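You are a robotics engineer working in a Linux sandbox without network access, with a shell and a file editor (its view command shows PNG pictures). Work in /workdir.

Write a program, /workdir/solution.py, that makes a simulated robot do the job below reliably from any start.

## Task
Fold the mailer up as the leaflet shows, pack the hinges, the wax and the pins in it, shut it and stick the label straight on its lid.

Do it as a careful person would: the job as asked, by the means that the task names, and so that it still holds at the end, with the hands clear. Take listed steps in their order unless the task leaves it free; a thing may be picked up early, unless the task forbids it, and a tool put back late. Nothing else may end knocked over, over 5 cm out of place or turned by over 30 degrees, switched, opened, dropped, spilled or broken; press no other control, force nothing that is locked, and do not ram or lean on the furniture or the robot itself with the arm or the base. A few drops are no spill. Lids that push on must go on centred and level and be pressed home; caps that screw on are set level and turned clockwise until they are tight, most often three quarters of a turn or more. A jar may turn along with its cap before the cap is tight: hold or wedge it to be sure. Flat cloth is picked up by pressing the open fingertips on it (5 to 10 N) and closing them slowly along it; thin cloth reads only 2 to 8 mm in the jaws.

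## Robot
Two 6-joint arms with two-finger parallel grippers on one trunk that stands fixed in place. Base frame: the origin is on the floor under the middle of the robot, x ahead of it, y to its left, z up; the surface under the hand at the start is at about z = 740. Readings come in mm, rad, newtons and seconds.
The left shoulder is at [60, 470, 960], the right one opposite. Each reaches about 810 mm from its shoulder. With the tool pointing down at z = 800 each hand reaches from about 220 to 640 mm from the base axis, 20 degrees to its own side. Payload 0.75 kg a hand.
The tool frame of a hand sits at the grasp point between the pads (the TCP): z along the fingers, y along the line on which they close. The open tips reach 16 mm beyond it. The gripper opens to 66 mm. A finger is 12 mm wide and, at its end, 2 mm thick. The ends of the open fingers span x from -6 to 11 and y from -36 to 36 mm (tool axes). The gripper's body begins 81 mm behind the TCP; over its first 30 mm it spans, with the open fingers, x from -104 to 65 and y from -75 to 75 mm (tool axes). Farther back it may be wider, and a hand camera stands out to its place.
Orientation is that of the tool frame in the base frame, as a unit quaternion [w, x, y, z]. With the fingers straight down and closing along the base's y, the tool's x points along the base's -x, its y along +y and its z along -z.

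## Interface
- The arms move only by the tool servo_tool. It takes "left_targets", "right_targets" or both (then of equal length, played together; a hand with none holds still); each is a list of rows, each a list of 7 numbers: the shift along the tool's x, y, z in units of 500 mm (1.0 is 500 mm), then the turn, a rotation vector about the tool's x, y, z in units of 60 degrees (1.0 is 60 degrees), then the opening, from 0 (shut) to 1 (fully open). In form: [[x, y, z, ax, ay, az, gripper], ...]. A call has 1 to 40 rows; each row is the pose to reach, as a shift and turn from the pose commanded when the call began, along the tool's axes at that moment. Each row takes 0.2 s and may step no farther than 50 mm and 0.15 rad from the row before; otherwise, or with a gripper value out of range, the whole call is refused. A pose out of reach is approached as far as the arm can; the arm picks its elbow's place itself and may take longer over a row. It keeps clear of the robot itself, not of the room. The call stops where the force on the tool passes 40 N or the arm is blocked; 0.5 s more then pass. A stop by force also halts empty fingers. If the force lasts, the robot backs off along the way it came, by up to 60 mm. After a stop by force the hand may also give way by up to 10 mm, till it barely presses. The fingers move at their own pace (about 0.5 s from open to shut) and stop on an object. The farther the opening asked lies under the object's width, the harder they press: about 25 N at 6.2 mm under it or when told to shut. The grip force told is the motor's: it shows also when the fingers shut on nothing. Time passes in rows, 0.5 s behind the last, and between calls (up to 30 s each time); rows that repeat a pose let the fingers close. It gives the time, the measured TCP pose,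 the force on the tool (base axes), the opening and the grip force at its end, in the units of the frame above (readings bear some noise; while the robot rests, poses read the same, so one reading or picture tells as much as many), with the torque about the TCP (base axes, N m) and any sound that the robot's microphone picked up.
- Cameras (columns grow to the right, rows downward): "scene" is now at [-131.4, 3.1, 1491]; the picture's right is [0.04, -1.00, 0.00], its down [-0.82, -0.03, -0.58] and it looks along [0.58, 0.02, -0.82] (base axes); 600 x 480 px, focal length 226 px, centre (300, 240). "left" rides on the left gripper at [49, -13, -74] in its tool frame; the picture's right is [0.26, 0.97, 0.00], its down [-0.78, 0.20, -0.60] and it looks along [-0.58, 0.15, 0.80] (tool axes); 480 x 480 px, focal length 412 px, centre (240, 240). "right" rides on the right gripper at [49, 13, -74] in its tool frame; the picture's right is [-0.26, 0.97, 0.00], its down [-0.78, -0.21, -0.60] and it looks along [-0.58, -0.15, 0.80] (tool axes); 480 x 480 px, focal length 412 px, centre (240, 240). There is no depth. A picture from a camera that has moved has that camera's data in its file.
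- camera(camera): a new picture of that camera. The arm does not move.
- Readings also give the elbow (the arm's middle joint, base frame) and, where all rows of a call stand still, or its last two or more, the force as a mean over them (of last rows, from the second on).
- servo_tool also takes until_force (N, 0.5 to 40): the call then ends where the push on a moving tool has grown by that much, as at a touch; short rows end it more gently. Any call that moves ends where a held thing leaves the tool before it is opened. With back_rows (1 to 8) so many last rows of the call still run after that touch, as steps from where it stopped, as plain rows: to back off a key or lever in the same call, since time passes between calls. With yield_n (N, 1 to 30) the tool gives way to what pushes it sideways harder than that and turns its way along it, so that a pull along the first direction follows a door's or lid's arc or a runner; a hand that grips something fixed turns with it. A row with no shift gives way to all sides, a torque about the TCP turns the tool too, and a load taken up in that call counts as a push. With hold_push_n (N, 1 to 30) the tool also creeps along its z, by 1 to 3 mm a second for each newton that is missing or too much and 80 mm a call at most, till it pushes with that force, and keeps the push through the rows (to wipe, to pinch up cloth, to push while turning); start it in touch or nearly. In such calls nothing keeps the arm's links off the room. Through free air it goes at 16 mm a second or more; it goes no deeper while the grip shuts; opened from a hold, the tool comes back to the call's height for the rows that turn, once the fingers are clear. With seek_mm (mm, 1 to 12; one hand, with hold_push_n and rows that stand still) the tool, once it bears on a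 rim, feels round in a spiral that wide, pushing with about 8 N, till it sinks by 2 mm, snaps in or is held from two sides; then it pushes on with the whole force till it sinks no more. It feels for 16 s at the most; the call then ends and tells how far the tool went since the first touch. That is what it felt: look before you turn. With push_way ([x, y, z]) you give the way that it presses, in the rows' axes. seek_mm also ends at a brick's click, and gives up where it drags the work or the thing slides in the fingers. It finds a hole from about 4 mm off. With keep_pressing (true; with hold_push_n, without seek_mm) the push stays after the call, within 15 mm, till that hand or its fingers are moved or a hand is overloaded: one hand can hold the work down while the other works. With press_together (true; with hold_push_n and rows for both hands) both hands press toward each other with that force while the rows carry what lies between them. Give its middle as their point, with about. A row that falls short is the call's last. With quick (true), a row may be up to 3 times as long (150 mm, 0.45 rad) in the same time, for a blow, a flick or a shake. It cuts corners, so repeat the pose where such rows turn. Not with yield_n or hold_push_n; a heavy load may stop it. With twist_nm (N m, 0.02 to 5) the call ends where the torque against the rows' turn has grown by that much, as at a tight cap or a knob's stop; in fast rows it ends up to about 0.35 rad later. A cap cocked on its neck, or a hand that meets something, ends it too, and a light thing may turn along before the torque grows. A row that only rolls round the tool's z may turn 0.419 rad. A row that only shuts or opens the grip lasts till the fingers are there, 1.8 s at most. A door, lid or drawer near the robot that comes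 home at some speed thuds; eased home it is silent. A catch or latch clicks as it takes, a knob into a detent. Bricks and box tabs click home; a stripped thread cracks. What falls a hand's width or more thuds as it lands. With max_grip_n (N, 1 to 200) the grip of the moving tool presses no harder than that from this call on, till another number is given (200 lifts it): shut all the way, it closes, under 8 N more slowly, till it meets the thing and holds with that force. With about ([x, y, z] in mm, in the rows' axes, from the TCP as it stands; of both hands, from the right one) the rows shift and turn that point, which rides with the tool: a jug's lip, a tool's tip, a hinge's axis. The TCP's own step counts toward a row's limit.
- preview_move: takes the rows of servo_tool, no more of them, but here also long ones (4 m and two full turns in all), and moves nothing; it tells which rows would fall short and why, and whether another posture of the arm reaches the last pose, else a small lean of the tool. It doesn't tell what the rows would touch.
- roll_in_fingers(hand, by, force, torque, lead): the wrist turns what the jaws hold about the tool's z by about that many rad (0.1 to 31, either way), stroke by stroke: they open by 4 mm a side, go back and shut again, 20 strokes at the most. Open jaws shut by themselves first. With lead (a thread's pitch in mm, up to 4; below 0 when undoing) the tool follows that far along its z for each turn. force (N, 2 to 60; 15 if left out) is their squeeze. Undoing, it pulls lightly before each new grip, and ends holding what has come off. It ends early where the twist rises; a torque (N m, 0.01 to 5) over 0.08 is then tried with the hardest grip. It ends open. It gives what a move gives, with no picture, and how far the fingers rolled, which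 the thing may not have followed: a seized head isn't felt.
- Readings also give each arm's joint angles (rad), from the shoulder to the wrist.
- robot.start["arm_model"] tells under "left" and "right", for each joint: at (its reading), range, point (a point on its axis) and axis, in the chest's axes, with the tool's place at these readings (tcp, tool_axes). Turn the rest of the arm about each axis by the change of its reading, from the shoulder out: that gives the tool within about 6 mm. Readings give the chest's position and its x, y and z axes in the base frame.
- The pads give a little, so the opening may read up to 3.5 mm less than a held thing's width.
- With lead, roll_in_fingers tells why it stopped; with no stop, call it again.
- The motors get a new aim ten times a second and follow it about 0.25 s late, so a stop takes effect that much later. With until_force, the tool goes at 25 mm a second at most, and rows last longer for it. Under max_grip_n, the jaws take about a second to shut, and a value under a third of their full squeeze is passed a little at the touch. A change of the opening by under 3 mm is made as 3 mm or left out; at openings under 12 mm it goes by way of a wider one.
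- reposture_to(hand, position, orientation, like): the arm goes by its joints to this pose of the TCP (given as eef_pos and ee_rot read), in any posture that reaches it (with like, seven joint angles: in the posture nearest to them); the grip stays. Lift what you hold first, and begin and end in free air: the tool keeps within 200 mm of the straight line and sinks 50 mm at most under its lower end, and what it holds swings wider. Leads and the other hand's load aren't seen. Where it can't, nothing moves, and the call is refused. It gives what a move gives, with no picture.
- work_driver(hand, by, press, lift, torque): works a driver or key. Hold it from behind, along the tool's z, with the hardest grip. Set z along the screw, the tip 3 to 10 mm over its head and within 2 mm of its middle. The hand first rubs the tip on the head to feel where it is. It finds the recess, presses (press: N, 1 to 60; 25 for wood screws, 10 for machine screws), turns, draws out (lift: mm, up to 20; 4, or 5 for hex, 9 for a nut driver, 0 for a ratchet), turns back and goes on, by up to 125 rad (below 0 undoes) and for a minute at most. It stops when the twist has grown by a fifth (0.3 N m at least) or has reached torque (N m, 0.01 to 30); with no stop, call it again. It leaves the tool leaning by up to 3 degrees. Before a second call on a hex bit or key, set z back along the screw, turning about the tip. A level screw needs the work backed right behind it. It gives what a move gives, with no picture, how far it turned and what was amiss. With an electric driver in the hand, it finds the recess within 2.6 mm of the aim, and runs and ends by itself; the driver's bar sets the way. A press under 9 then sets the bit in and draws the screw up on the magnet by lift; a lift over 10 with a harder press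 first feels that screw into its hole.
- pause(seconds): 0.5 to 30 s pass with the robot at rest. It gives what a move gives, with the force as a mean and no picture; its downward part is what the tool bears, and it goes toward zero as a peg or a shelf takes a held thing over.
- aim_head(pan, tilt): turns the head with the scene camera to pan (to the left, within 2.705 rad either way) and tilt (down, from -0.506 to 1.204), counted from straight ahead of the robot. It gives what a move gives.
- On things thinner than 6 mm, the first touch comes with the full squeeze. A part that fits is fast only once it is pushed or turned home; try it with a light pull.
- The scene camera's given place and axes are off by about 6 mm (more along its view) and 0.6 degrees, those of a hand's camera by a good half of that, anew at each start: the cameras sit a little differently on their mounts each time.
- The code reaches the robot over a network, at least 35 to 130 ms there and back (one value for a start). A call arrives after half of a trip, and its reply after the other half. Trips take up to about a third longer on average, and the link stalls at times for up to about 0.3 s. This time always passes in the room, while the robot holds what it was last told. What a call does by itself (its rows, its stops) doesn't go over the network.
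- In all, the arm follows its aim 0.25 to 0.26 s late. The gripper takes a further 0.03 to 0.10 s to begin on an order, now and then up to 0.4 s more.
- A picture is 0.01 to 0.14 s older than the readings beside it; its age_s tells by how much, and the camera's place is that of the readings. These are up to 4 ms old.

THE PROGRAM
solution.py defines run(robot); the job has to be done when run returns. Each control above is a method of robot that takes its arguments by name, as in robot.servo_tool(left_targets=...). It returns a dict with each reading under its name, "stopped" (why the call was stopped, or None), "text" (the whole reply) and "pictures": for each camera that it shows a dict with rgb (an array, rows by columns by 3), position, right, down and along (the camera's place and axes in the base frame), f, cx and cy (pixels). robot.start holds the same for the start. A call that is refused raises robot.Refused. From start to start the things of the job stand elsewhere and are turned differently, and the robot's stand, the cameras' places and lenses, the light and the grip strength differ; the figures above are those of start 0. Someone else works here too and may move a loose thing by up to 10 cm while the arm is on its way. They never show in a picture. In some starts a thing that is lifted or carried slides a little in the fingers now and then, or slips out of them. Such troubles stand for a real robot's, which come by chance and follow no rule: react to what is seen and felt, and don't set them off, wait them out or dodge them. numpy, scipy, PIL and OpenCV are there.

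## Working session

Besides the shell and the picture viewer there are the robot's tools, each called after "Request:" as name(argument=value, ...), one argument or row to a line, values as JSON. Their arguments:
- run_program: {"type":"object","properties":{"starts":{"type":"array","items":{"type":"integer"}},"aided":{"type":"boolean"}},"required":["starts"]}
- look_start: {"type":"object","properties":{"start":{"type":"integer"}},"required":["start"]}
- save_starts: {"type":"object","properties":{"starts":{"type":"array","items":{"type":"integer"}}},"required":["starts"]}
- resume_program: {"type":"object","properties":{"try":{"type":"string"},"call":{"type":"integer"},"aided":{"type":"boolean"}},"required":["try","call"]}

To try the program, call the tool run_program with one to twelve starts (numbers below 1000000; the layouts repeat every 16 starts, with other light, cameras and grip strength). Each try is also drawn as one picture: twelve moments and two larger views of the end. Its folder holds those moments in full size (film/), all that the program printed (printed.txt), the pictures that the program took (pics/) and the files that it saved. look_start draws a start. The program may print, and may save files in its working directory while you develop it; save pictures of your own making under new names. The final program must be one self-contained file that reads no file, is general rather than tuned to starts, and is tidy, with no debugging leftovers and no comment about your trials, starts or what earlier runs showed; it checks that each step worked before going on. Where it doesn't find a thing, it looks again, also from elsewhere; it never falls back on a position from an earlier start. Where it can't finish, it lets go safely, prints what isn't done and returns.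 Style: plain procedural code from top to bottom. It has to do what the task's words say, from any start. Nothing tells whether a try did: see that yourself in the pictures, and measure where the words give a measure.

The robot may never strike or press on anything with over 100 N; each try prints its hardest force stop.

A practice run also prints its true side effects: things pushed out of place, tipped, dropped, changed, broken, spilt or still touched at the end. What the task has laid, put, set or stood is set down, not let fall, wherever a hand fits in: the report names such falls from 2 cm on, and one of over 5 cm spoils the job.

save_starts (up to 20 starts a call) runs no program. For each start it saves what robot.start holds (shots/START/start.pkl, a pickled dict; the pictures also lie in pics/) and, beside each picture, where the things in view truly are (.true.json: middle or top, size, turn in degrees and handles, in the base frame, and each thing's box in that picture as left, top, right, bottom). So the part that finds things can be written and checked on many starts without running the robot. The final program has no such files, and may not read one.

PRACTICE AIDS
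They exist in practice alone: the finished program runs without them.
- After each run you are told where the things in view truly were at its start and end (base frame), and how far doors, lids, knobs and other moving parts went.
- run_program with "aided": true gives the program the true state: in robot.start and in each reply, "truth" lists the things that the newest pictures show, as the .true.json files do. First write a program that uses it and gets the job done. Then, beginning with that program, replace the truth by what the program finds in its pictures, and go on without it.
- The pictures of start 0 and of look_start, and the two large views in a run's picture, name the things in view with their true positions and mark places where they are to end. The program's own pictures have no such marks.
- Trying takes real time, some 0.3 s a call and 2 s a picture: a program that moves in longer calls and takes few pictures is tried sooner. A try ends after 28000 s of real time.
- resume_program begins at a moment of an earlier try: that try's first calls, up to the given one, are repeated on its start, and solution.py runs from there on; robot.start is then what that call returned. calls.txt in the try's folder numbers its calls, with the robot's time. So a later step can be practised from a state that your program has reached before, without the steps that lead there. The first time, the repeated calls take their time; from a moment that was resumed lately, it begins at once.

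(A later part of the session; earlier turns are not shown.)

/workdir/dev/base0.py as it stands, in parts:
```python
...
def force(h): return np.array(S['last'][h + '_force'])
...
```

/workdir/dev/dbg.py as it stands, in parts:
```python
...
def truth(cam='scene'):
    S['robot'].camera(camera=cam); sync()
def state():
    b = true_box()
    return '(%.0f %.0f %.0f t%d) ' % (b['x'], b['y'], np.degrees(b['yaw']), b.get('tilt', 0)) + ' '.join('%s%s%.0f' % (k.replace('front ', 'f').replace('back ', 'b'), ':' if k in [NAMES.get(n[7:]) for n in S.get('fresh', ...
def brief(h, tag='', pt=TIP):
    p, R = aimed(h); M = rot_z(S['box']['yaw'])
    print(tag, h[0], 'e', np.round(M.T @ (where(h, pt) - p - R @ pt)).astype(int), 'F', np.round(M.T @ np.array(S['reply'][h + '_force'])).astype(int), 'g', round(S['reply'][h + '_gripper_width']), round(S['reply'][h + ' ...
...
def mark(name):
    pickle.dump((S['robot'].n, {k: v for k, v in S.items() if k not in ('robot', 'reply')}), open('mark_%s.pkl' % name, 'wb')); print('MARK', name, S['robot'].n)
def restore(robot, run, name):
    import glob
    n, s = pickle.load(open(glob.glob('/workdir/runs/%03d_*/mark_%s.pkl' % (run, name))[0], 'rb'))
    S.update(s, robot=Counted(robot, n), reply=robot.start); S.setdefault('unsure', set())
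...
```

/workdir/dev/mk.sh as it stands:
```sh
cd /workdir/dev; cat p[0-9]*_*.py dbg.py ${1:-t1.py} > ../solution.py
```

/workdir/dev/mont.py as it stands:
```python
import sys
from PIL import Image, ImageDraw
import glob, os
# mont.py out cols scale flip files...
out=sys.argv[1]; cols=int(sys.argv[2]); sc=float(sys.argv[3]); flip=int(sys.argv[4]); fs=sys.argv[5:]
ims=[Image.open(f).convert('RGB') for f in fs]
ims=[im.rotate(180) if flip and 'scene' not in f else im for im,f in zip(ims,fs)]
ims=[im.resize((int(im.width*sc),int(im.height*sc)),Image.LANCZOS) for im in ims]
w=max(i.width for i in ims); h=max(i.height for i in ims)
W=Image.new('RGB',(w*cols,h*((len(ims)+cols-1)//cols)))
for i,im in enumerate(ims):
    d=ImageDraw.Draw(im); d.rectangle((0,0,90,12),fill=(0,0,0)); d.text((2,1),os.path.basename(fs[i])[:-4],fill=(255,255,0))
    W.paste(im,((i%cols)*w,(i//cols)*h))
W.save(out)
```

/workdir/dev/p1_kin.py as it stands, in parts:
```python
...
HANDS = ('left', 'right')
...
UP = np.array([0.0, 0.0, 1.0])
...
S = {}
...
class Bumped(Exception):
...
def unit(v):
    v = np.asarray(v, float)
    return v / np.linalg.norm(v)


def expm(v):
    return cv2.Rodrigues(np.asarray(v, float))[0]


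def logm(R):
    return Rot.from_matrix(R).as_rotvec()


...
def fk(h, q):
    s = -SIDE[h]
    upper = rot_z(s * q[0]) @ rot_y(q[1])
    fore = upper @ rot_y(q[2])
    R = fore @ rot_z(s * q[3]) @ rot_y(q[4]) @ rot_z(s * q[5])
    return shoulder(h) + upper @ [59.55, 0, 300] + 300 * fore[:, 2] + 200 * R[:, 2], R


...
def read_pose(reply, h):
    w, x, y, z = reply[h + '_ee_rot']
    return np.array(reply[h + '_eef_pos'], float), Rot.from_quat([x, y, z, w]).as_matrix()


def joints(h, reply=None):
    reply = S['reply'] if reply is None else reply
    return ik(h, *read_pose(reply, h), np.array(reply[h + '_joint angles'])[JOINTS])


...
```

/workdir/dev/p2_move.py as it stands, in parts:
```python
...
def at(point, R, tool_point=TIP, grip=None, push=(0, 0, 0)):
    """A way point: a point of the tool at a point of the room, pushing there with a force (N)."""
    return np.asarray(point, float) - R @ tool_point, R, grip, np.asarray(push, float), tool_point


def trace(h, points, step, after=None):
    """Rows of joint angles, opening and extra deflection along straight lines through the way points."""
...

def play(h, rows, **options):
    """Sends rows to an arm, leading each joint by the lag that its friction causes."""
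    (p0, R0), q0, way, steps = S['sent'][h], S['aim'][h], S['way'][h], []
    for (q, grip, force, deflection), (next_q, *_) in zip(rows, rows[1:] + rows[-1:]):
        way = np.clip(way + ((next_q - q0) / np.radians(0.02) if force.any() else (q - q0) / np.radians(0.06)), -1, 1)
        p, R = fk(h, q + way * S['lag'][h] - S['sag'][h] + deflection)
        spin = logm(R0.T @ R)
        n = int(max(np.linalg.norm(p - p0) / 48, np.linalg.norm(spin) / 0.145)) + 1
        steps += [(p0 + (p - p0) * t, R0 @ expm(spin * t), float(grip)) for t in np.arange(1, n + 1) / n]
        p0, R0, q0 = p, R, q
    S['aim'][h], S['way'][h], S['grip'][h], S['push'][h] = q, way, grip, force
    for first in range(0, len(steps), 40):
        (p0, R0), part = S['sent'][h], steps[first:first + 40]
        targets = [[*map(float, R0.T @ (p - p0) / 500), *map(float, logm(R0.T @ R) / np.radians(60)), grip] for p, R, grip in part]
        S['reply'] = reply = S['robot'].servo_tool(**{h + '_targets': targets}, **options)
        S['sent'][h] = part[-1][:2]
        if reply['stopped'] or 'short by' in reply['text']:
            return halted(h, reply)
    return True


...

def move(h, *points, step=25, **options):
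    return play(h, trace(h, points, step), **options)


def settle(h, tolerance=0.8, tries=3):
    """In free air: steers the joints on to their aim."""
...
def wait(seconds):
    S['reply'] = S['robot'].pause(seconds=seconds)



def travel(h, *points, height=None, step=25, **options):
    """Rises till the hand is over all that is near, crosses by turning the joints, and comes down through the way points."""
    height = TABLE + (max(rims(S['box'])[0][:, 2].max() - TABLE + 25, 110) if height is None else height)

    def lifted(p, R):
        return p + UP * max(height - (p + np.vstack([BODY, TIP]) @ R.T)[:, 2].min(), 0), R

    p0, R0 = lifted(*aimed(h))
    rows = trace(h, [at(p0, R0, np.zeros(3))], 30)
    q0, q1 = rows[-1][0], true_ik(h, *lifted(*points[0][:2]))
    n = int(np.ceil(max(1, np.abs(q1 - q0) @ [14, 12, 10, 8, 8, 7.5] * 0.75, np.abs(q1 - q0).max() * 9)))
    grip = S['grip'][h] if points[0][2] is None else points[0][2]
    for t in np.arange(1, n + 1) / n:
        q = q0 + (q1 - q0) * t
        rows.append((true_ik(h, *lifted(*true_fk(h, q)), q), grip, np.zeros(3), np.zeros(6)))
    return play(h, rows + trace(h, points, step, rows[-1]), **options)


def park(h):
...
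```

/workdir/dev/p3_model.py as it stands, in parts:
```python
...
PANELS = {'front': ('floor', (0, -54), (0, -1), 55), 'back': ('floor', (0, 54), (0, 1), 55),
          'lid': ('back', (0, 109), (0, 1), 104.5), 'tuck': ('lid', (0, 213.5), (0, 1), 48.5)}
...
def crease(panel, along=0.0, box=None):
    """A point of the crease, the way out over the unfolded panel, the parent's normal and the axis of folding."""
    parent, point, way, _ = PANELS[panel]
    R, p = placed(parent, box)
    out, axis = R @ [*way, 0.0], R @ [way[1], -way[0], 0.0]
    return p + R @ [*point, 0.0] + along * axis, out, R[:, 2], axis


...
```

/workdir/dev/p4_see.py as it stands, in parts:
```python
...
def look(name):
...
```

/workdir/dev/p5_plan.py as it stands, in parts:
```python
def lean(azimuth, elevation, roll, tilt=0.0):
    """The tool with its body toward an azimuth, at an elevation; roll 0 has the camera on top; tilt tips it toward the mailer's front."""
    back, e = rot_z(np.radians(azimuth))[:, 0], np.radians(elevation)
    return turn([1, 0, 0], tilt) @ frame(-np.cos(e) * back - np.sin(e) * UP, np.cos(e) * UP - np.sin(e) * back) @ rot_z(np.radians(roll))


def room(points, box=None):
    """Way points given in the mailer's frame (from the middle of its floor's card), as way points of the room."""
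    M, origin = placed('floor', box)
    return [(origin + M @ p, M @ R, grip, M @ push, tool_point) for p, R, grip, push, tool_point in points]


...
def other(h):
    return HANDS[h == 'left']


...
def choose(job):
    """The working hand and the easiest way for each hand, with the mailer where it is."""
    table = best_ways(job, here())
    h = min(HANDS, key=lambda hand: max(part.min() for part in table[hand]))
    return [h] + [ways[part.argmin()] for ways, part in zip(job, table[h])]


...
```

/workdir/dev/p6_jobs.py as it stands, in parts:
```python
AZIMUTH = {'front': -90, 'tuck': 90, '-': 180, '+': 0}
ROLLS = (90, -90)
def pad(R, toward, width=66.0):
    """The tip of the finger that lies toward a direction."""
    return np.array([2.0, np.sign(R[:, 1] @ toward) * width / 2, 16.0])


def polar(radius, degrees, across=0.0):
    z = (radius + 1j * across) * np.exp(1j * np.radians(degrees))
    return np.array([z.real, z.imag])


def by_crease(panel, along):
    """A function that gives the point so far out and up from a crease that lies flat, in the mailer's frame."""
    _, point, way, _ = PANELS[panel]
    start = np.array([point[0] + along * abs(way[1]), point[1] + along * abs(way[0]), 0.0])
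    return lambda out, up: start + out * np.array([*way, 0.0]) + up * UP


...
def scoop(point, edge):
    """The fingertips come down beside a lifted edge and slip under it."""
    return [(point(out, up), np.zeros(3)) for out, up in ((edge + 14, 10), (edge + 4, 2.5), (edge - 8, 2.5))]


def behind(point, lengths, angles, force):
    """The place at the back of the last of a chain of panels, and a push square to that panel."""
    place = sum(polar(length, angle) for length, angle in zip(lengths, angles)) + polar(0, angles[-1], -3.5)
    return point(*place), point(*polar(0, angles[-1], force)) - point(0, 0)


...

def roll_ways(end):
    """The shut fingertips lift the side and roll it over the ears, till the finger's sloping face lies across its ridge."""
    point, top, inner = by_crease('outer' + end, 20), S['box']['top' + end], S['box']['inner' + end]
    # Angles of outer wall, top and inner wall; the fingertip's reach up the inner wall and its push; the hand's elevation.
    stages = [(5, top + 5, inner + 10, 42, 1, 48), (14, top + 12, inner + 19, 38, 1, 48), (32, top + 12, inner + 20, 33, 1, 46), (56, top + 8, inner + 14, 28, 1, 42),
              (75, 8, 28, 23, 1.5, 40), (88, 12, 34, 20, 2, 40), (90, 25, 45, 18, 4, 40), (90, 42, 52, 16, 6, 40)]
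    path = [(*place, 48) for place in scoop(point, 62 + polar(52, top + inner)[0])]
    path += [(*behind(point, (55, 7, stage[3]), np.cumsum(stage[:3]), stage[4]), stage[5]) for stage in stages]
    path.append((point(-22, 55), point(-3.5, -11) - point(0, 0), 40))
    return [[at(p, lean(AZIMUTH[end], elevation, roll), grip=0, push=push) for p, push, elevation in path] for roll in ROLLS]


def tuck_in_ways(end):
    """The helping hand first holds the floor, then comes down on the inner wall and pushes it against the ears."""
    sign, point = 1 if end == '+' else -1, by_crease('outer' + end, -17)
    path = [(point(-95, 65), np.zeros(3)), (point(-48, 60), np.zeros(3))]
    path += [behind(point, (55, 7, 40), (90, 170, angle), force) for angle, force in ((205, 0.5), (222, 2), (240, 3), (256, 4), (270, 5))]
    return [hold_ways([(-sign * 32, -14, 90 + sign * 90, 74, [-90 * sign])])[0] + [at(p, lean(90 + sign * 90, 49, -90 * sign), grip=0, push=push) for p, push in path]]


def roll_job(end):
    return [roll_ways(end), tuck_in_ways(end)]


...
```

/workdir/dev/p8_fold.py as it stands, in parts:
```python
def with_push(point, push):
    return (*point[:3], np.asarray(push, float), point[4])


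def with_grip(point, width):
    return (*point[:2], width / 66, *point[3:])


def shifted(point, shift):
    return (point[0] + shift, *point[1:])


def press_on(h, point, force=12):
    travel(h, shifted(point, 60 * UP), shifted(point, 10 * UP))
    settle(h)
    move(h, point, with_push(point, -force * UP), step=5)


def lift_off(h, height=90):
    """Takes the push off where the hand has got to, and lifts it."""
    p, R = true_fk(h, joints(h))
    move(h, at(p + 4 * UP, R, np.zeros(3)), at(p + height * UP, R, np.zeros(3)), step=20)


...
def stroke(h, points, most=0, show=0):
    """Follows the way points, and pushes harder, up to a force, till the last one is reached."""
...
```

```bash
cd /workdir; python - <<'E'
import re
s=open('dev/p6_jobs.py').read()
s=s.replace("by_crease('outer' + end, 20), S['box']","by_crease('outer' + end, 0), S['box']")
s=s.replace("path.append((point(-22, 55), point(-3.5, -11) - point(0, 0), 40))","path.append((point(-16, 56), point(-3.5, -11) - point(0, 0), 38))")
s=s.replace("by_crease('outer' + end, -17)","by_crease('outer' + end, 0)")
s=s.replace("path += [behind(point, (55, 7, 40), (90, 170, angle), force) for angle, force in ((205, 0.5), (222, 2), (240, 3), (256, 4), (270, 5))]","path += [behind(point, (55, 7, 42), (90, 170, angle), force) for angle, force in ((205, 0.5), (222, 2), (240, 3), (256, 4), (270, 5))]")
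s=s.replace("at(p, lean(90 + sign * 90, 49, -90 * sign)","at(p, lean(90 + sign * 90, 45, -90 * sign)")
open('dev/p6_jobs.py','w').write(s)
E
sh dev/mk.sh; python dev/c4.py
```

```text
0 [-223.    0.   10.] [-223.    0.   10.] [(29, 'rail', 'table'), (63, 'cam', 'table')] (71, 'rail', 'table')
2 [-201.    0.    2.] [-201.    0.    2.] [(22, 'rail', 'table'), (55, 'cam', 'table')] (71, 'rail', 'table')
4 [-178.    0.   49.] [-178.    0.   49.] [(66, 'f-1', 'wing-'), (68, 'rail', 'table')] (71, 'rail', 'table')
6 [-132.    0.   80.] [-132.    0.   80.] [(74, 'rail', 'wing-'), (85, 'd405', 'wing-')] (71, 'rail', 'table')
8 [-87.   0.  79.] [-87.   0.  79.] [(50, 'd405', 'wing-'), (56, 'd405', 'tuck')] (56, 'rail', 'hand')
10 [-77.   0.  63.] [-77.   0.  63.] [(32, 'd405', 'wing-'), (44, 'd405', 'tuck')] (52, 'rail', 'hand')
0 [-223.    0.   10.] [-223.    0.   10.] [(29, 'rail', 'table'), (63, 'cam', 'table')] (71, 'rail', 'table')
2 [-201.    0.    2.] [-201.    0.    2.] [(22, 'rail', 'table'), (55, 'cam', 'table')] (71, 'rail', 'table')
4 [-178.    0.   49.] [-178.    0.   49.] [(64, 'cam', 'wing-'), (68, 'rail', 'table')] (71, 'rail', 'table')
6 [-132.    0.   80.] [-132.    0.   80.] [(60, 'cam', 'wing-'), (70, 'cam', 'tuck')] (71, 'rail', 'table')
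8 [-87.   0.  79.] [-87.   0.  79.] [(34, 'cam', 'wing-'), (53, 'cam', 'lid')] (56, 'rail', 'hand')
10 [-77.   0.  63.] [-77.   0.  63.] [(25, 'cam', 'wing-'), (44, 'cam', 'lid')] (52, 'rail', 'hand')
0 [(16, 'cam', 'lid'), (16, 'cam', 'wing+')] [(65, 'rail', 'table'), (54, 'rail', 'table'), (65, 'rail', 'table'), (54, 'rail', 'table')]
1 [(19, 'cam', 'lid'), (23, 'cam', 'wing+')] [(52, 'f+1', 'hand'), (53, 'f+1', 'hand'), (52, 'f-1', 'hand'), (53, 'f-1', 'hand')]
2 [(17, 'cam', 'lid'), (26, 'rail', 'inner+')] [(19, 'f+1', 'hand'), (20, 'f+1', 'hand'), (19, 'f+1', 'hand'), (20, 'f-1', 'hand')]
3 [(10, 'cam', 'lid'), (14, 'rail', 'inner+')] [(25, 'f+1', 'hand'), (26, 'f+1', 'hand'), (25, 'f+1', 'hand'), (26, 'f-1', 'hand')]
4 [(7, 'cam', 'lid'), (10, 'rail', 'inner+')] [(23, 'f+1', 'hand'), (25, 'f+1', 'hand'), (23, 'f-1', 'hand'), (25, 'f-1', 'hand')]
5 [(3, 'cam', 'lid'), (9, 'cam', 'back')] [(19, 'f+1', 'hand'), (22, 'f+1', 'hand'), (19, 'f-1', 'hand'), (22, 'f+1', 'hand')]
6 [(3, 'cam', 'lid'), (5, 'cam', 'back')] [(14, 'f+1', 'hand'), (15, 'f+1', 'hand'), (14, 'f+1', 'hand'), (15, 'f+1', 'hand')]
7 [(0, 'cam', 'lid'), (3, 'cam', 'back')] [(10, 'f+1', 'hand'), (10, 'f+1', 'hand'), (10, 'f+1', 'hand'), (10, 'f+1', 'hand')]
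- 720 0.236807086997435 [ 68.  75.  82.  90.  98. 105. 112.] [350. 365. 380. 395. 410. 425. 440. 455. 470. 485. 500. 515.] [-75. -60. -45. -30. -15.   0.  15.  30.  45.  60.  75.  90. 105. 120. 135. 150. 165. 180. 195. 210. 225. 240. 255. 270.]
+ 453 0.2368070869974352 [ 68.  75.  82.  90.  98. 105. 112.] [350. 365. 380. 395. 410. 425. 440. 455. 470. 485. 500. 515.] [-105.  -90.  -75.  -60.  -45.  -30.  -15.    0.   15.   30.   45.   60.   75.]
[1.3] [0.]
```

```bash
cd /workdir; sed -i "s/by_crease('outer' + end, 0)/by_crease('outer' + end, -9)/g" dev/p6_jobs.py
cat > dev/t1.py <<'E'
def run(robot):
    restore(robot, 58, 'brought'); S['only'] = [k for k in PANELS if k[-1] == '-'] + ['front', 'back']
    h, way, helper = choose(roll_job('-'))
    points, helper, g = room(way), room(helper), other(h)
    inward = -crease('outer-')[1]
    park(h)
    press_on(g, helper[0])
    travel(h, shifted(points[0], 15 * UP), points[0]); settle(h)
    stroke(h, points[1:], show=1)
    move(h, with_push(points[-1], -15 * UP + 5 * inward), step=5)
    mark('over')
    lift_off(g, 15)
    move(g, *helper[1:3]); settle(g)
    stroke(g, helper[3:], show=3)
    mark('in')
    for f in (7, 9, 12):
        move(g, with_push(helper[-1], -f * inward), step=5); truth(); brief(g, 'push %d' % f)
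    look(g); look(h)
    move(g, with_push(helper[-3], (0, 0, 0))); truth(); brief(g, 'let go')
    lift_off(h, 40); truth(); brief(h, 'off')
    park(g); park(h); truth(); print(state())
    mark('rolled')
E
sh dev/mk.sh; python dev/c4.py | tail -11
```

```text
0 [(16, 'cam', 'lid'), (16, 'cam', 'wing+')] [(65, 'rail', 'table'), (54, 'rail', 'table'), (65, 'rail', 'table'), (54, 'rail', 'table')]
1 [(23, 'cam', 'lid'), (26, 'rail', 'outer+')] [(52, 'f+1', 'hand'), (53, 'f+1', 'hand'), (52, 'f-1', 'hand'), (53, 'f-1', 'hand')]
2 [(23, 'cam', 'lid'), (26, 'rail', 'inner+')] [(19, 'f+1', 'hand'), (20, 'f+1', 'hand'), (19, 'f+1', 'hand'), (20, 'f-1', 'hand')]
3 [(14, 'rail', 'inner+'), (14, 'rail', 'top+')] [(25, 'f+1', 'hand'), (26, 'f+1', 'hand'), (25, 'f+1', 'hand'), (26, 'f-1', 'hand')]
4 [(10, 'rail', 'inner+'), (10, 'rail', 'top+')] [(23, 'f+1', 'hand'), (25, 'f+1', 'hand'), (23, 'f-1', 'hand'), (25, 'f-1', 'hand')]
5 [(9, 'cam', 'back'), (9, 'cam', 'lid')] [(19, 'f+1', 'hand'), (22, 'f+1', 'hand'), (19, 'f-1', 'hand'), (22, 'f+1', 'hand')]
6 [(5, 'cam', 'back'), (5, 'cam', 'lid')] [(14, 'f+1', 'hand'), (15, 'f+1', 'hand'), (14, 'f+1', 'hand'), (15, 'f+1', 'hand')]
7 [(5, 'cam', 'back'), (5, 'cam', 'lid')] [(10, 'f+1', 'hand'), (10, 'f+1', 'hand'), (10, 'f+1', 'hand'), (10, 'f+1', 'hand')]
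- 677 0.21022241967688304 [ 68.  75.  82.  90.  98. 105. 112.] [350. 365. 380. 395. 410. 425. 440. 455. 470. 485. 500. 515.] [-75. -60. -45. -30. -15.   0.  15.  30.  45.  60.  75.  90. 105. 120. 135. 150. 165. 180. 195. 210. 225. 240. 255.]
+ 425 0.21022241967688343 [ 68.  75.  82.  90.  98. 105. 112.] [350. 365. 380. 395. 410. 425. 440. 455. 470. 485. 500. 515.] [-105.  -90.  -75.  -60.  -45.  -30.  -15.    0.   15.   30.   45.   60.   75.]
[1.3] [0.]
```

Request:
resume_program(
  try="058_start7",
  call=440,
  aided=true,
)

```text
start 7: the program ran to its end; ended at 1157 s after 43 calls; force stops 0; side effects: none; picture: runs/059_start7/film.png
truly, at the start (base frame, mm): mailer middle [365.0, 29.0, 741.0], turned -107.0 degrees; hinges middle [320.0, 397.0, 753.0], turned -41.0 degrees; mailer inside top [369.0, 28.0, 743.0], turned -107.0 degrees; wax middle [482.0, 465.0, 750.0], turned -83.0 degrees; pins middle [619.0, 186.0, 752.0], turned 80.0 degrees; label middle [417.0, -301.0, 815.0], turned -75.0 degrees; mailer left inner wall middle [420.0, 207.0, 741.0], turned to 0.0 degrees (shut 90.0, open 0.0); mailer left wall top middle [411.0, 179.0, 741.0], turned to 0.0 degrees (shut 90.0, open 0.0); mailer left front ear middle [324.0, 166.0, 741.0], turned to -0.0 degrees (shut 90.0, open 0.0); mailer left outer wall middle [402.0, 149.0, 741.0], turned to -0.0 degrees (shut 90.0, open 0.0); mailer right front ear middle [253.0, -61.0, 741.0], turned to -0.0 degrees (shut 90.0, open 0.0); mailer right outer wall middle [327.0, -92.0, 741.0], turned to -0.0 degrees (shut 90.0, open 0.0); mailer front wall middle [287.0, 53.0, 741.0], turned to 0.0 degrees (shut 90.0, open 0.0); mailer right wall top middle [318.0, -121.0, 741.0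], turned to 0.0 degrees (shut 90.0, open 0.0); mailer left back ear middle [477.0, 118.0, 741.0], turned to 0.0 degrees (shut 90.0, open 0.0); mailer right inner wall middle [309.0, -150.0, 741.0], turned to 0.0 degrees (shut 90.0, open 0.0)
truly, at the end (base frame, mm): mailer middle [448.0, 116.0, 741.0], turned 84.0 degrees; hinges middle [519.0, 587.0, 753.0], turned 0.0 degrees; mailer inside top [445.0, 117.0, 743.0], turned 84.0 degrees; wax middle [397.0, 573.0, 750.0], turned -1.0 degrees; pins middle [400.0, 488.0, 752.0], turned 180.0 degrees; label middle [418.0, -300.0, 815.0], turned -75.0 degrees; mailer right lid wing middle [365.0, 233.0, 835.0], turned to 0.1 degrees (shut 90.0, open 0.0); mailer tuck flap middle [309.0, 131.0, 895.0], turned to 20.5 degrees (shut 90.0, open 0.0); mailer right back ear middle [395.0, 239.0, 766.0], turned to -24.3 degrees (shut 90.0, open 0.0); label feeder middle [464.0, -288.0, 777.0], turned -75.0 degrees; mailer right inner wall middle [469.0, 301.0, 751.0], turned to 19.3 degrees (shut 90.0, open 0.0); mailer lid middle [354.0, 127.0, 835.0], turned to -36.7 degrees (shut 90.0, open 0.0)
truly, parts that move: mailer left inner wall turns from 90 (shut) to 0 (open) degrees: 0 at the start, 0 to 73.8 on the way, 41.4 at the end; mailer left wall top turns from 90 (shut) to 0 (open) degrees: 0 at the start, 0 to 90.3 on the way, 52.4 at the end; mailer left front ear turns from 90 (shut) to 0 (open) degrees: -0 at the start, -0 to 90.7 on the way, 89.2 at the end; mailer left outer wall turns from 90 (shut) to 0 (open) degrees: -0 at the start, -0 to 89 on the way, 50 at the end; mailer right front ear turns from 90 (shut) to 0 (open) degrees: -0 at the start, -7.2 to -0 on the way, -7.2 at the end; mailer right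 outer wall turns from 90 (shut) to 0 (open) degrees: -0 at the start, -0 to 0.1 on the way, 0.1 at the end; mailer front wall turns from 90 (shut) to 0 (open) degrees: 0 at the start, 0 to 84.9 on the way, 84 at the end; mailer right wall top turns from 90 (shut) to 0 (open) degrees: 0 at the start, 0 to 0.4 on the way, 0.4 at the end
0 r e [ 3  5 -2] F [ 3 -7 18] g 0 25 (440 133 90 t0) front:83 back:80 fear-:91 bear-:90 outer-:83 top-:66 inner-:48
end 11.5 N r e [ 3  5 -2] F [ 3 -7 18] g 0 25 (440 133 90 t0) front:83 back:80 fear-:91 bear-:89 outer-:83 top-:66 inner-:48
MARK over 454
0 l e [-1  2 -2] F [7 3 3] g 0 23 (439 132 90 t7) front:83 back:83 fear-:89 bear-:89 outer-:88 top-:88 inner-:60
1 l e [-1  3 -2] F [11  7  4] g 0 23 (439 132 90 t8) front:84 back:84 fear-:90 bear-:90 outer-:89 top-:89 inner-:74
2 l e [ 3 -9  4] F [13  4  6] g 0 23 (444 128 87 t4) front:84 back:84 fear-:89 bear-:89 outer-:89 top-:90 inner-:74
end 5.0 N l e [ 3 -9  4] F [13  4  6] g 0 23 (444 128 87 t4) front:84 back:84 fear-:89 bear-:89 outer-:89 top-:90 inner-:74
MARK in 467
push 7 l e [-2 -5  5] F [11  3  5] g 0 22 (448 123 85 t0) front:84 back:84 fear-:89 bear-:89 outer-:89 top-:90 inner-:74
push 9 l e [-3 -8  7] F [15 -2  6] g 0 23 (448 122 84 t0) front:84 back:84 fear-:89 bear-:89 outer-:89 top-:90 inner-:74
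push 12 l e [-3 -7  8] F [19 -1  6] g 0 23 (448 122 84 t0) front:84 back:84 fear-:89 bear-:89 outer-:89 top-:90 inner-:74
let go l e [ 0  0 -3] F [-4 -7 -4] g 0 23 (448 122 84 t0) front:84 back:84 fear-?89 bear-?89 outer-:89 top-:90 inner-:73
off r e [ 0  4 -7] F [ 4 -5 -4] g 0 24 (448 121 84 t0) front:84 back:84 fear-?89 bear-?89 outer-:87 top-:84 inner-:54
(448 116 84 t0) front?84 back?84 fear-?89 bear-?89 outer-?50 top-?52 inner-?41
MARK rolled 483
```

```bash
cd /workdir; ls runs/059_start7/pics | grep -v scene; python dev/mont.py m.png 2 1.6 0 $(ls runs/059_start7/pics/*_left.png runs/059_start7/pics/*_right.png | tail -2)
```

```text
501_left.json
501_left.png
536_left.json
536_left.png
537_right.json
537_right.png
```

View /workdir/m.png

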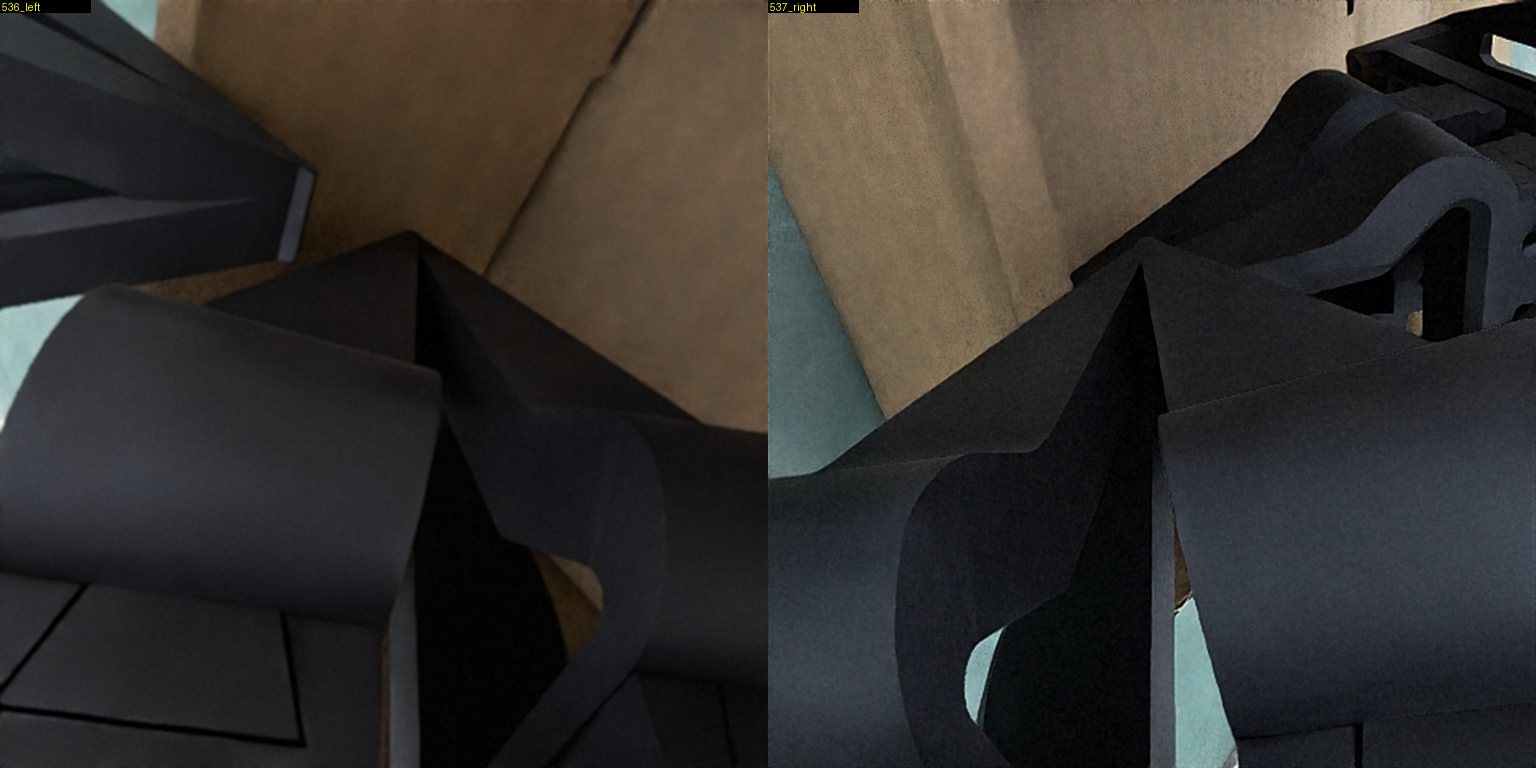

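```bash
cd /workdir; grep -l "left the" runs/*/printed.txt; for r in 049 050 051 052 053 054 055 056 057; do echo "== $r"; cut -c1-230 runs/${r}_*/printed.txt | sed -e 's/front:[0-9]* back:[0-9]* //; s/lid[:?]-[0-9]* //; s/tuck[:?][0-9]* //' | tail -14; done
```

```text
runs/017_start7/printed.txt
runs/020_start7/printed.txt
runs/040_start7/printed.txt
runs/048_start7/printed.txt
runs/057_start7/printed.txt
== 049
0 l e [-3 -2 -4] F [-1  1  2] g 56 0 (346 53 -106 t0) fear-:91 bear-:88 outer-:79 inner-:18 fear+:-7 bear+:-24 inner+:20
1 l e [-9  1 -4] F [-4 -4  2] g 48 1 (346 53 -106 t0) fear-:91 bear-:88 outer-:72 inner-:15 fear+:-7 bear+:-24 inner+:20
2 l e [-12   3  -3] F [-4 -5  2] g 40 0 (346 53 -106 t0) fear-:91 bear-:88 outer-:72 inner-:15 fear+:-7 bear+:-24 inner+:20
3 l e [-10   4   2] F [-5 -9  8] g 31 1 (346 53 -106 t0) fear-:91 bear-:88 outer-:76 inner-:16 fear+:-7 bear+:-24 inner+:20
end 2.0 N l e [-10   4   2] F [-5 -9  8] g 31 1 (346 53 -106 t0) fear-:91 bear-:88 outer-:76 inner-:16 fear+:-7 bear+:-24 inner+:20
1.8
squeezed l e [-10   5   4] F [ -7 -10  14] g 2 33 (346 53 -106 t0) fear-:94 bear-:94 outer-:91 top-:-9 inner-:3 fear+:-7 bear+:-24 inner+:20
moved l e [-2  5  9] F [1 4 8] g 2 33 (346 53 -106 t0) fear-:91 bear-:90 outer-:90 top-:-9 inner-:3 fear+:-7 bear+:-24 inner+:20
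down l e [-2  5 13] F [-5 -5 26] g 2 34 (346 53 -106 t0) fear-:91 bear-:90 outer-:90 top-:-9 inner-:3 fear+:-7 bear+:-24 inner+:20
open l e [-3  6 11] F [-5 -4 22] g 23 3 (346 53 -106 t0) fear-:91 bear-:90 outer-:76 inner-:17 fear+:-7 bear+:-24 inner+:20
(345 51 -106 t0) fear-:91 bear-:88 outer-:78 inner-:16 fear+:-7 bear+:-24 inner+:20
seen [1.3 1.  0.6] 180 0.62 0.13
seen [1.3 1.2 0.6] 158 0.67 0.24
== 050
29
end 1.0 N l e [2 1 4] F [-1  2 -3] g 20 0 (346 53 -106 t0) fear-:91 bear-:88 outer-:57 top-:9 inner-:31 fear+:-7 bear+:-24 inner+:20
end 1.9 N l e [ 3 -4  0] F [0 2 3] g 49 0 (346 53 -106 t0) fear-:91 bear-:89 outer-:89 top-:7 inner-:28 fear+:-7 bear+:-24 inner+:20
end 2.8 N l e [ 0 -2 -1] F [-2 -1  0] g 51 1 (346 53 -106 t0) fear-:100 bear-:100 outer-:92 top-:22 inner-:64 fear+:-7 bear+:-24 inner+:20
end 3.0 N l e [-7  2 -2] F [-2 -4  3] g 42 1 (346 53 -106 t0) fear-:89 bear-:88 outer-:86 top-:22 inner-:106 fear+:-7 bear+:-24 inner+:20
end 2.0 N l e [-2  3  3] F [ 1 -6  5] g 31 1 (346 53 -106 t0) fear-:90 bear-:90 outer-:90 top-:21 inner-:126 fear+:-7 bear+:-24 inner+:20
20.4
squeezed l e [-3  3  2] F [-2 -5  6] g 20 33 (346 54 -106 t0) fear-:90 bear-:90 outer-:90 top-:30 inner-:125 fear+:-7 bear+:-24 inner+:20
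moved l e [5 3 7] F [3 4 4] g 18 33 (346 54 -106 t0) fear-:90 bear-:90 outer-:90 top-:35 inner-:124 fear+:-7 bear+:-24 inner+:20
down l e [ 4  3 10] F [-2 -5 19] g 16 33 (346 54 -106 t0) fear-:90 bear-:90 outer-:90 top-:39 inner-:124 fear+:-7 bear+:-24 inner+:20
open l e [6 1 3] F [3 1 5] g 22 2 (346 54 -106 t0) fear-:90 bear-:90 outer-:90 top-:36 inner-:123 fear+:-7 bear+:-24 inner+:20
(346 54 -106 t0) fear-:88 bear-:90 outer-:51 top-:17 inner-:71 fear+:-7 bear+:-24 inner+:20
seen [1.3 0.7 0.7] 182 0.65 0.28
seen [1.3 0.6 0.7] 176 0.7 0.41
== 051
  File "<frozen runpy>", line 203, in _run_module_as_main
  File "<frozen runpy>", line 88, in _run_code
  File "solution.py", line 1169, in run
    move(h, pt(91, t, 86, i, d), step=6); wait(1); truth(); brief(h, 'press %d' % d)
    ~~~~^^^^^^^^^^^^^^^^^^^^^^^^^^^^^^^^
  File "solution.py", line 220, in move
    return play(h, trace(h, points, step), **options)
  File "solution.py", line 203, in play
    return halted(h, reply)
  File "solution.py", line 215, in halted
    raise Bumped(reply['stopped'])
<run_path>.Bumped: stopped in row 2 (left hand): the force on the tool passed its limit at 44 N (the readings are from after the stop); the commanded pose is now the measured one
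== 052
back l e [ 0 -3  2] F [ 0 -1 -2] g 0 26 (346 52 -106 t0) fear-:88 bear-:88 outer-:51 top-:29 inner-:70 fear+:-7 bear+:-24 inner+:20
walls l e [0 0 2] F [ 2 -1  3] g 0 26 (346 52 -106 t0) fear-:88 bear-:88 outer-:51 top-:29 inner-:70 fear+:-7 bear+:-24 inner+:20
MARK walls 448
on l e [-1 -3 -1] F [-3 -5  5] g 0 25 (346 52 -106 t0) fear-:88 bear-:88 outer-:51 top-:33 inner-:70 fear+:-7 bear+:-24 inner+:20
up l e [ 2 -3  0] F [-3 -4  6] g 0 25 (346 52 -106 t0) fear-:89 bear-:89 outer-:87 top-:38 inner-:70 fear+:-7 bear+:-24 inner+:20
press 10 l e [ 3 -3  0] F [-3 -4 13] g 0 25 (346 52 -106 t0) fear-:90 bear-:90 outer-:90 top-:41 inner-:70 fear+:-7 bear+:-24 inner+:20
press 14 l e [ 2 -3  2] F [-5 -8 20] g 0 25 (346 52 -106 t0) fear-:91 bear-:91 outer-:91 top-:46 inner-:70 fear+:-7 bear+:-24 inner+:20
press 18 l e [ 2 -3  3] F [-3 -6 26] g 0 26 (346 52 -106 t0) fear-:92 bear-:92 outer-:91 top-:51 inner-:70 fear+:-7 bear+:-24 inner+:20
press 22 l e [ 2 -3  3] F [ 0 -5 30] g 0 25 (346 52 -106 t0) fear-:90 bear-:90 outer-:89 top-:68 inner-:70 fear+:-7 bear+:-24 inner+:20
press 26 l e [ 0 -3  2] F [ 2 -3 33] g 0 26 (346 52 -106 t0) fear-:89 bear-:89 outer-:88 top-:72 inner-:70 fear+:-7 bear+:-24 inner+:20
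held l e [ 0 -3  2] F [ 1 -2 33] g 0 25 (346 52 -106 t0) fear-:89 bear-:89 outer-:87 top-:80 inner-:50 fear+:-7 bear+:-24 inner+:20
MARK pressing 464
off l e [-3 -3  1] F [-1  0 -3] g 0 25 (346 52 -106 t0) fear-:88 bear-:89 outer-:87 top-:45 inner-:59 fear+:-7 bear+:-24 inner+:20
MARK topped 466
== 053
  File "solution.py", line 1157, in run
    stroke(h, way[1:])
    ~~~~~~^^^^^^^^^^^^
  File "solution.py", line 980, in stroke
    move(h, *points[:len(points) - show], step=9) if show < len(points) else None
    ~~~~^^^^^^^^^^^^^^^^^^^^^^^^^^^^^^^^^^^^^^^^^
  File "solution.py", line 220, in move
    return play(h, trace(h, points, step), **options)
  File "solution.py", line 203, in play
    return halted(h, reply)
  File "solution.py", line 215, in halted
    raise Bumped(reply['stopped'])
<run_path>.Bumped: stopped in row 9 (left hand): the force on the tool passed its limit at 42 N (the readings are from after the stop); the commanded pose is now the measured one
== 054
  File "<frozen runpy>", line 88, in _run_code
  File "solution.py", line 1166, in run
    travel(h, shifted(way[0], -30 * way[0][1][:, 2]), way[0]); settle(h)
                                                               ~~~~~~^^^
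  File "solution.py", line 233, in settle
    play(h, [(goal, S['grip'][h], np.zeros(3), np.zeros(6))])
    ~~~~^^^^^^^^^^^^^^^^^^^^^^^^^^^^^^^^^^^^^^^^^^^^^^^^^^^^^
  File "solution.py", line 203, in play
    return halted(h, reply)
  File "solution.py", line 215, in halted
    raise Bumped(reply['stopped'])
<run_path>.Bumped: stopped in row 1 (left hand): the force on the tool passed its limit at 44 N (the readings are from after the stop); the commanded pose is now the measured one
== 055
  File "<frozen runpy>", line 203, in _run_module_as_main
  File "<frozen runpy>", line 88, in _run_code
  File "solution.py", line 1175, in run
    move(h, at(p + R @ TIP, turn(crease('outer-')[3], a) @ R, TIP, push=-8 * UP)); truth(); brief(h, 'turned')
    ~~~~^^^^^^^^^^^^^^^^^^^^^^^^^^^^^^^^^^^^^^^^^^^^^^^^^^^^^^^^^^^^^^^^^^^^^^^^^
  File "solution.py", line 220, in move
    return play(h, trace(h, points, step), **options)
  File "solution.py", line 203, in play
    return halted(h, reply)
  File "solution.py", line 215, in halted
    raise Bumped(reply['stopped'])
<run_path>.Bumped: stopped in row 2 (right hand): the force on the tool passed its limit at 40 N (the readings are from after the stop) (hand on the other arm); the commanded pose is now the measured one
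== 056
  File "<frozen runpy>", line 203, in _run_module_as_main
  File "<frozen runpy>", line 88, in _run_code
  File "solution.py", line 1187, in run
    move(h, with_push(points[-1], -f * UP - 4 * crease('outer-')[1]), step=5); truth(); brief(h, 'press %d' % f)
    ~~~~^^^^^^^^^^^^^^^^^^^^^^^^^^^^^^^^^^^^^^^^^^^^^^^^^^^^^^^^^^^^^^^^^^^^^
  File "solution.py", line 220, in move
    return play(h, trace(h, points, step), **options)
  File "solution.py", line 203, in play
    return halted(h, reply)
  File "solution.py", line 215, in halted
    raise Bumped(reply['stopped'])
<run_path>.Bumped: stopped in row 2 (right hand): the force on the tool passed its limit at 44 N (the readings are from after the stop); the commanded pose is now the measured one
== 057
2 l e [-12   7   5] F [5 3 4] g 0 26 (466 118 72 t15) fear-:90 bear-:90 outer-:89 top-:96 inner-:62
3 l e [-9  3  8] F [10  4  5] g 0 26 (474 112 67 t16) fear-:89 bear-:89 outer-:89 top-:96 inner-:65
end 6.0 N l e [-9  3  8] F [10  4  5] g 0 26 (474 112 67 t16) fear-:89 bear-:89 outer-:89 top-:96 inner-:65
MARK in 473
press 22 r e [  0  14 -13] F [ 7 -8 16] g 42 0 (472 108 66 t16) fear-:89 bear-:89 outer-:89 top-:95 inner-:66
press 28 r e [ -1  15 -14] F [10 -9 24] g 42 0 (472 107 66 t16) fear-:89 bear-:89 outer-:89 top-:95 inner-:66
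let go l e [-3  5  2] F [-6 -4 -3] g 0 25 (462 115 73 t17) fear-?89 bear-?89 outer-:89 top-:96 inner-:58
off r e [-4  0 -5] F [ 5 -5 -4] g 42 0 (438 129 93 t0) fear-?89 bear-?89 outer-:86 top-:81 inner-:52
sync left [-1.5 -1.5  1.   0.8 -0.3 -1.7]
sync left [-0.2 -0.2  0.9  0.2 -0.2 -0.3]
sync right [-1.5 -1.3  0.9  0.8 -0.6 -1.6]
sync right [-0.4  0.1  0.9  0.2 -0.2 -0.3]
(437 140 93 t0) front?85 back?84 fear-?89 bear-?89 outer-?56 top-?59 inner-?36
MARK rolled 488
```

```bash
cd /workdir; python - <<'E'
s=open('dev/p2_move.py').read()
a=s.index('def play(h, rows'); b=s.index('def move(h')
s=s[:a]+'''def lead(h, rows):
    """Poses to command for the rows, leading each joint by the lag that its friction causes."""
    (p0, R0), q0, way, steps = S['sent'][h], S['aim'][h], S['way'][h], []
    for (q, grip, force, deflection), (next_q, *_) in zip(rows, rows[1:] + rows[-1:]):
        way = np.clip(way + ((next_q - q0) / np.radians(0.02) if force.any() else (q - q0) / np.radians(0.06)), -1, 1)
        p, R = fk(h, q + way * S['lag'][h] - S['sag'][h] + deflection)
        spin = logm(R0.T @ R)
        n = int(max(np.linalg.norm(p - p0) / 48, np.linalg.norm(spin) / 0.145)) + 1
        steps += [(p0 + (p - p0) * t, R0 @ expm(spin * t), float(grip)) for t in np.arange(1, n + 1) / n]
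        p0, R0, q0 = p, R, q
    S['aim'][h], S['way'][h], S['grip'][h], S['push'][h] = q, way, grip, force
    return steps


def play(rows, **options):
    """Sends each hand its rows, spread over the same time. Tells whether all were played."""
    steps = {h: lead(h, rows[h]) for h in rows}
    count = max(map(len, steps.values()))
    for first in range(0, count, 40):
        targets = {}
        for h in steps:
            (p0, R0), part = S['sent'][h], [steps[h][k * len(steps[h]) // count] for k in range(first, min(first + 40, count))]
            targets[h + '_targets'] = [[*map(float, R0.T @ (p - p0) / 500), *map(float, logm(R0.T @ R) / np.radians(60)), grip] for p, R, grip in part]
            S['sent'][h] = part[-1][:2]
        S['reply'] = reply = S['robot'].servo_tool(**targets, **options)
        if reply['stopped'] or 'short by' in reply['text']:
            return halted(rows, reply)
    return True


def halted(moving, reply):
    """After a stop the hands' commands are their measured poses. A touch that was asked for is no bump."""
    print('STOP', reply['stopped'], [x for x in reply['text'].split('\\n') if 'short' in x])
    for h in HANDS if reply['stopped'] else moving:
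        if h in moving or h in reply['stopped']:
            S['sent'][h], S['aim'][h], S['push'][h] = read_pose(reply, h), joints(h), np.zeros(3)
        S['unsure'].add(h)
    if 'limit' in (reply['stopped'] or '') or 'blocked' in (reply['stopped'] or ''):
        raise Bumped(reply['stopped'])
    return False


def together(points, step=9):
    return play({h: trace(h, points[h], step) for h in points})


'''+s[b:]
s=s.replace("return play(h, trace(h, points, step), **options)","return play({h: trace(h, points, step)}, **options)")
s=s.replace("play(h, [(goal, S['grip'][h], np.zeros(3), np.zeros(6))])","play({h: [(goal, S['grip'][h], np.zeros(3), np.zeros(6))]})")
s=s.replace("return play(h, rows + trace(h, points, step, rows[-1]), **options)","return play({h: rows + trace(h, points, step, rows[-1])}, **options)")
open('dev/p2_move.py','w').write(s)
s=open('dev/p6_jobs.py').read()
a=s.index('def roll_ways'); b=s.index('def tuck_in_ways')
s=s[:a]+'''def roll_ways(end):
    """The fingertips lift the side and roll it over the ears. In the end the upper one lies on the inner wall and the lower one behind the outer wall."""
    point, top, inner = by_crease('outer' + end, -9), S['box']['top' + end], S['box']['inner' + end]
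    # Angles of outer wall, top and inner wall; the fingertip's reach up the inner wall and its push; the opening.
    stages = [(5, top + 5, inner + 10, 42, 1, 0), (14, top + 12, inner + 19, 38, 1, 0), (32, top + 12, inner + 20, 33, 1, 0), (56, top + 8, inner + 14, 28, 1, 14),
              (75, 8, 28, 23, 1.5, 27), (88, 12, 34, 20, 2, 27), (90, 25, 45, 17, 4, 27), (90, 42, 50, 14, 6, 27)]
    path = [(*place, 0) for place in scoop(point, 62 + polar(52, top + inner)[0])]
    path += [(*behind(point, (55, 7, stage[3]), np.cumsum(stage[:3]), stage[4]), stage[5]) for stage in stages]
    path.append((point(-18, 57), point(-4, -11) - point(0, 0), 27))
    poses = [lean(AZIMUTH[end], 45, roll) for roll in ROLLS]
    return [[at(p, R, pad(R, UP, width), width / 66, push) for p, push, width in path] for R in poses]


'''+s[b:]
open('dev/p6_jobs.py','w').write(s)
E
grep -n "play(" dev/p*.py; grep -h STOP runs/057*/printed.txt
cat > dev/t1.py <<'E'
def run(robot):
    restore(robot, 58, 'brought'); S['only'] = [k for k in PANELS if k[-1] == '-']
    h, way, helper = choose(roll_job('-'))
    points, helper, g = room(way), room(helper), other(h)
    inward = -crease('outer-')[1]
    park(h)
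    press_on(g, helper[0])
    travel(h, shifted(points[0], 15 * UP), points[0]); settle(h)
    stroke(h, points[1:], show=2)
    mark('over')
    lift_off(g, 15)
    move(g, *helper[1:3]); settle(g)
    stroke(g, helper[3:5])
    mark('in')
    back = with_grip(shifted(points[-1], 2 * UP), 31)
    for k, f, b in ((5, 3, 5), (6, 5, 6), (7, 8, 8), (7, 12, 12), (7, 16, 16)):
        together({h: [with_push(back, b * inward - 2 * UP)], g: [with_push(helper[k], f * unit(helper[k][3]))]})
        truth(); brief(g, 'push %d' % f); brief(h, '', back[4])
    look(g); look(h)
    mark('pushed')
    together({h: [with_push(back, (0, 0, 0))], g: [with_push(helper[-3], (0, 0, 0))]}); truth(); brief(g, 'let go')
    lift_off(h, 40); truth(); brief(h, 'off')
    wait(3); truth(); print(state())
    park(g); park(h); truth(); print(state())
    mark('rolled')
E
sh dev/mk.sh; python dev/c4.py | tail -11
```

```text
dev/p2_move.py:63:def play(rows, **options):
dev/p2_move.py:92:    return play({h: trace(h, points[h], step) for h in points})
dev/p2_move.py:96:    return play({h: trace(h, points, step)}, **options)
dev/p2_move.py:109:        play({h: [(goal, S['grip'][h], np.zeros(3), np.zeros(6))]})
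dev/p2_move.py:140:    return play({h: rows + trace(h, points, step, rows[-1])}, **options)
STOP stopped in row 2 (right hand): the held thing left the tool; the commanded pose is now the measured one []
0 [(16, 'cam', 'lid'), (16, 'cam', 'wing+')] [(66, 'rail', 'table'), (60, 'rail', 'table'), (66, 'rail', 'table'), (60, 'rail', 'table')]
1 [(23, 'cam', 'lid'), (26, 'rail', 'outer+')] [(65, 'f-1', 'hand'), (60, 'rail', 'table'), (65, 'f+1', 'hand'), (60, 'rail', 'table')]
2 [(23, 'cam', 'lid'), (26, 'rail', 'inner+')] [(21, 'f-1', 'hand'), (24, 'f-1', 'hand'), (21, 'f+1', 'hand'), (24, 'f+1', 'hand')]
3 [(14, 'rail', 'inner+'), (14, 'rail', 'top+')] [(26, 'f-1', 'hand'), (26, 'f-1', 'hand'), (26, 'f+1', 'hand'), (26, 'f+1', 'hand')]
4 [(10, 'rail', 'inner+'), (10, 'rail', 'top+')] [(25, 'f-1', 'hand'), (25, 'f-1', 'hand'), (25, 'f+1', 'hand'), (25, 'f+1', 'hand')]
5 [(9, 'cam', 'back'), (9, 'cam', 'lid')] [(22, 'f-1', 'hand'), (21, 'f-1', 'hand'), (22, 'f+1', 'hand'), (21, 'f+1', 'hand')]
6 [(5, 'cam', 'back'), (5, 'cam', 'lid')] [(16, 'f-1', 'hand'), (13, 'f-1', 'hand'), (16, 'f+1', 'hand'), (13, 'f+1', 'hand')]
7 [(5, 'cam', 'back'), (5, 'cam', 'lid')] [(11, 'f-1', 'hand'), (9, 'f-1', 'hand'), (11, 'f+1', 'hand'), (9, 'f+1', 'hand')]
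- 659 0.21022241967688304 [ 68.  75.  82.  90.  98. 105. 112.] [350. 365. 380. 395. 410. 425. 440. 455. 470. 485. 500. 515.] [-75. -60. -45. -30. -15.   0.  15.  30.  45.  60.  75.  90. 105. 120. 135. 150. 165. 180. 195. 210. 225. 240. 255. 270.]
+ 403 0.21022241967688343 [ 68.  75.  82.  90.  98. 105. 112.] [350. 365. 380. 395. 410. 425. 440. 455. 470. 485. 500. 515.] [-105.  -90.  -75.  -60.  -45.  -30.  -15.    0.   15.   30.   45.   60.   75.]
[1.3] [0.]
```

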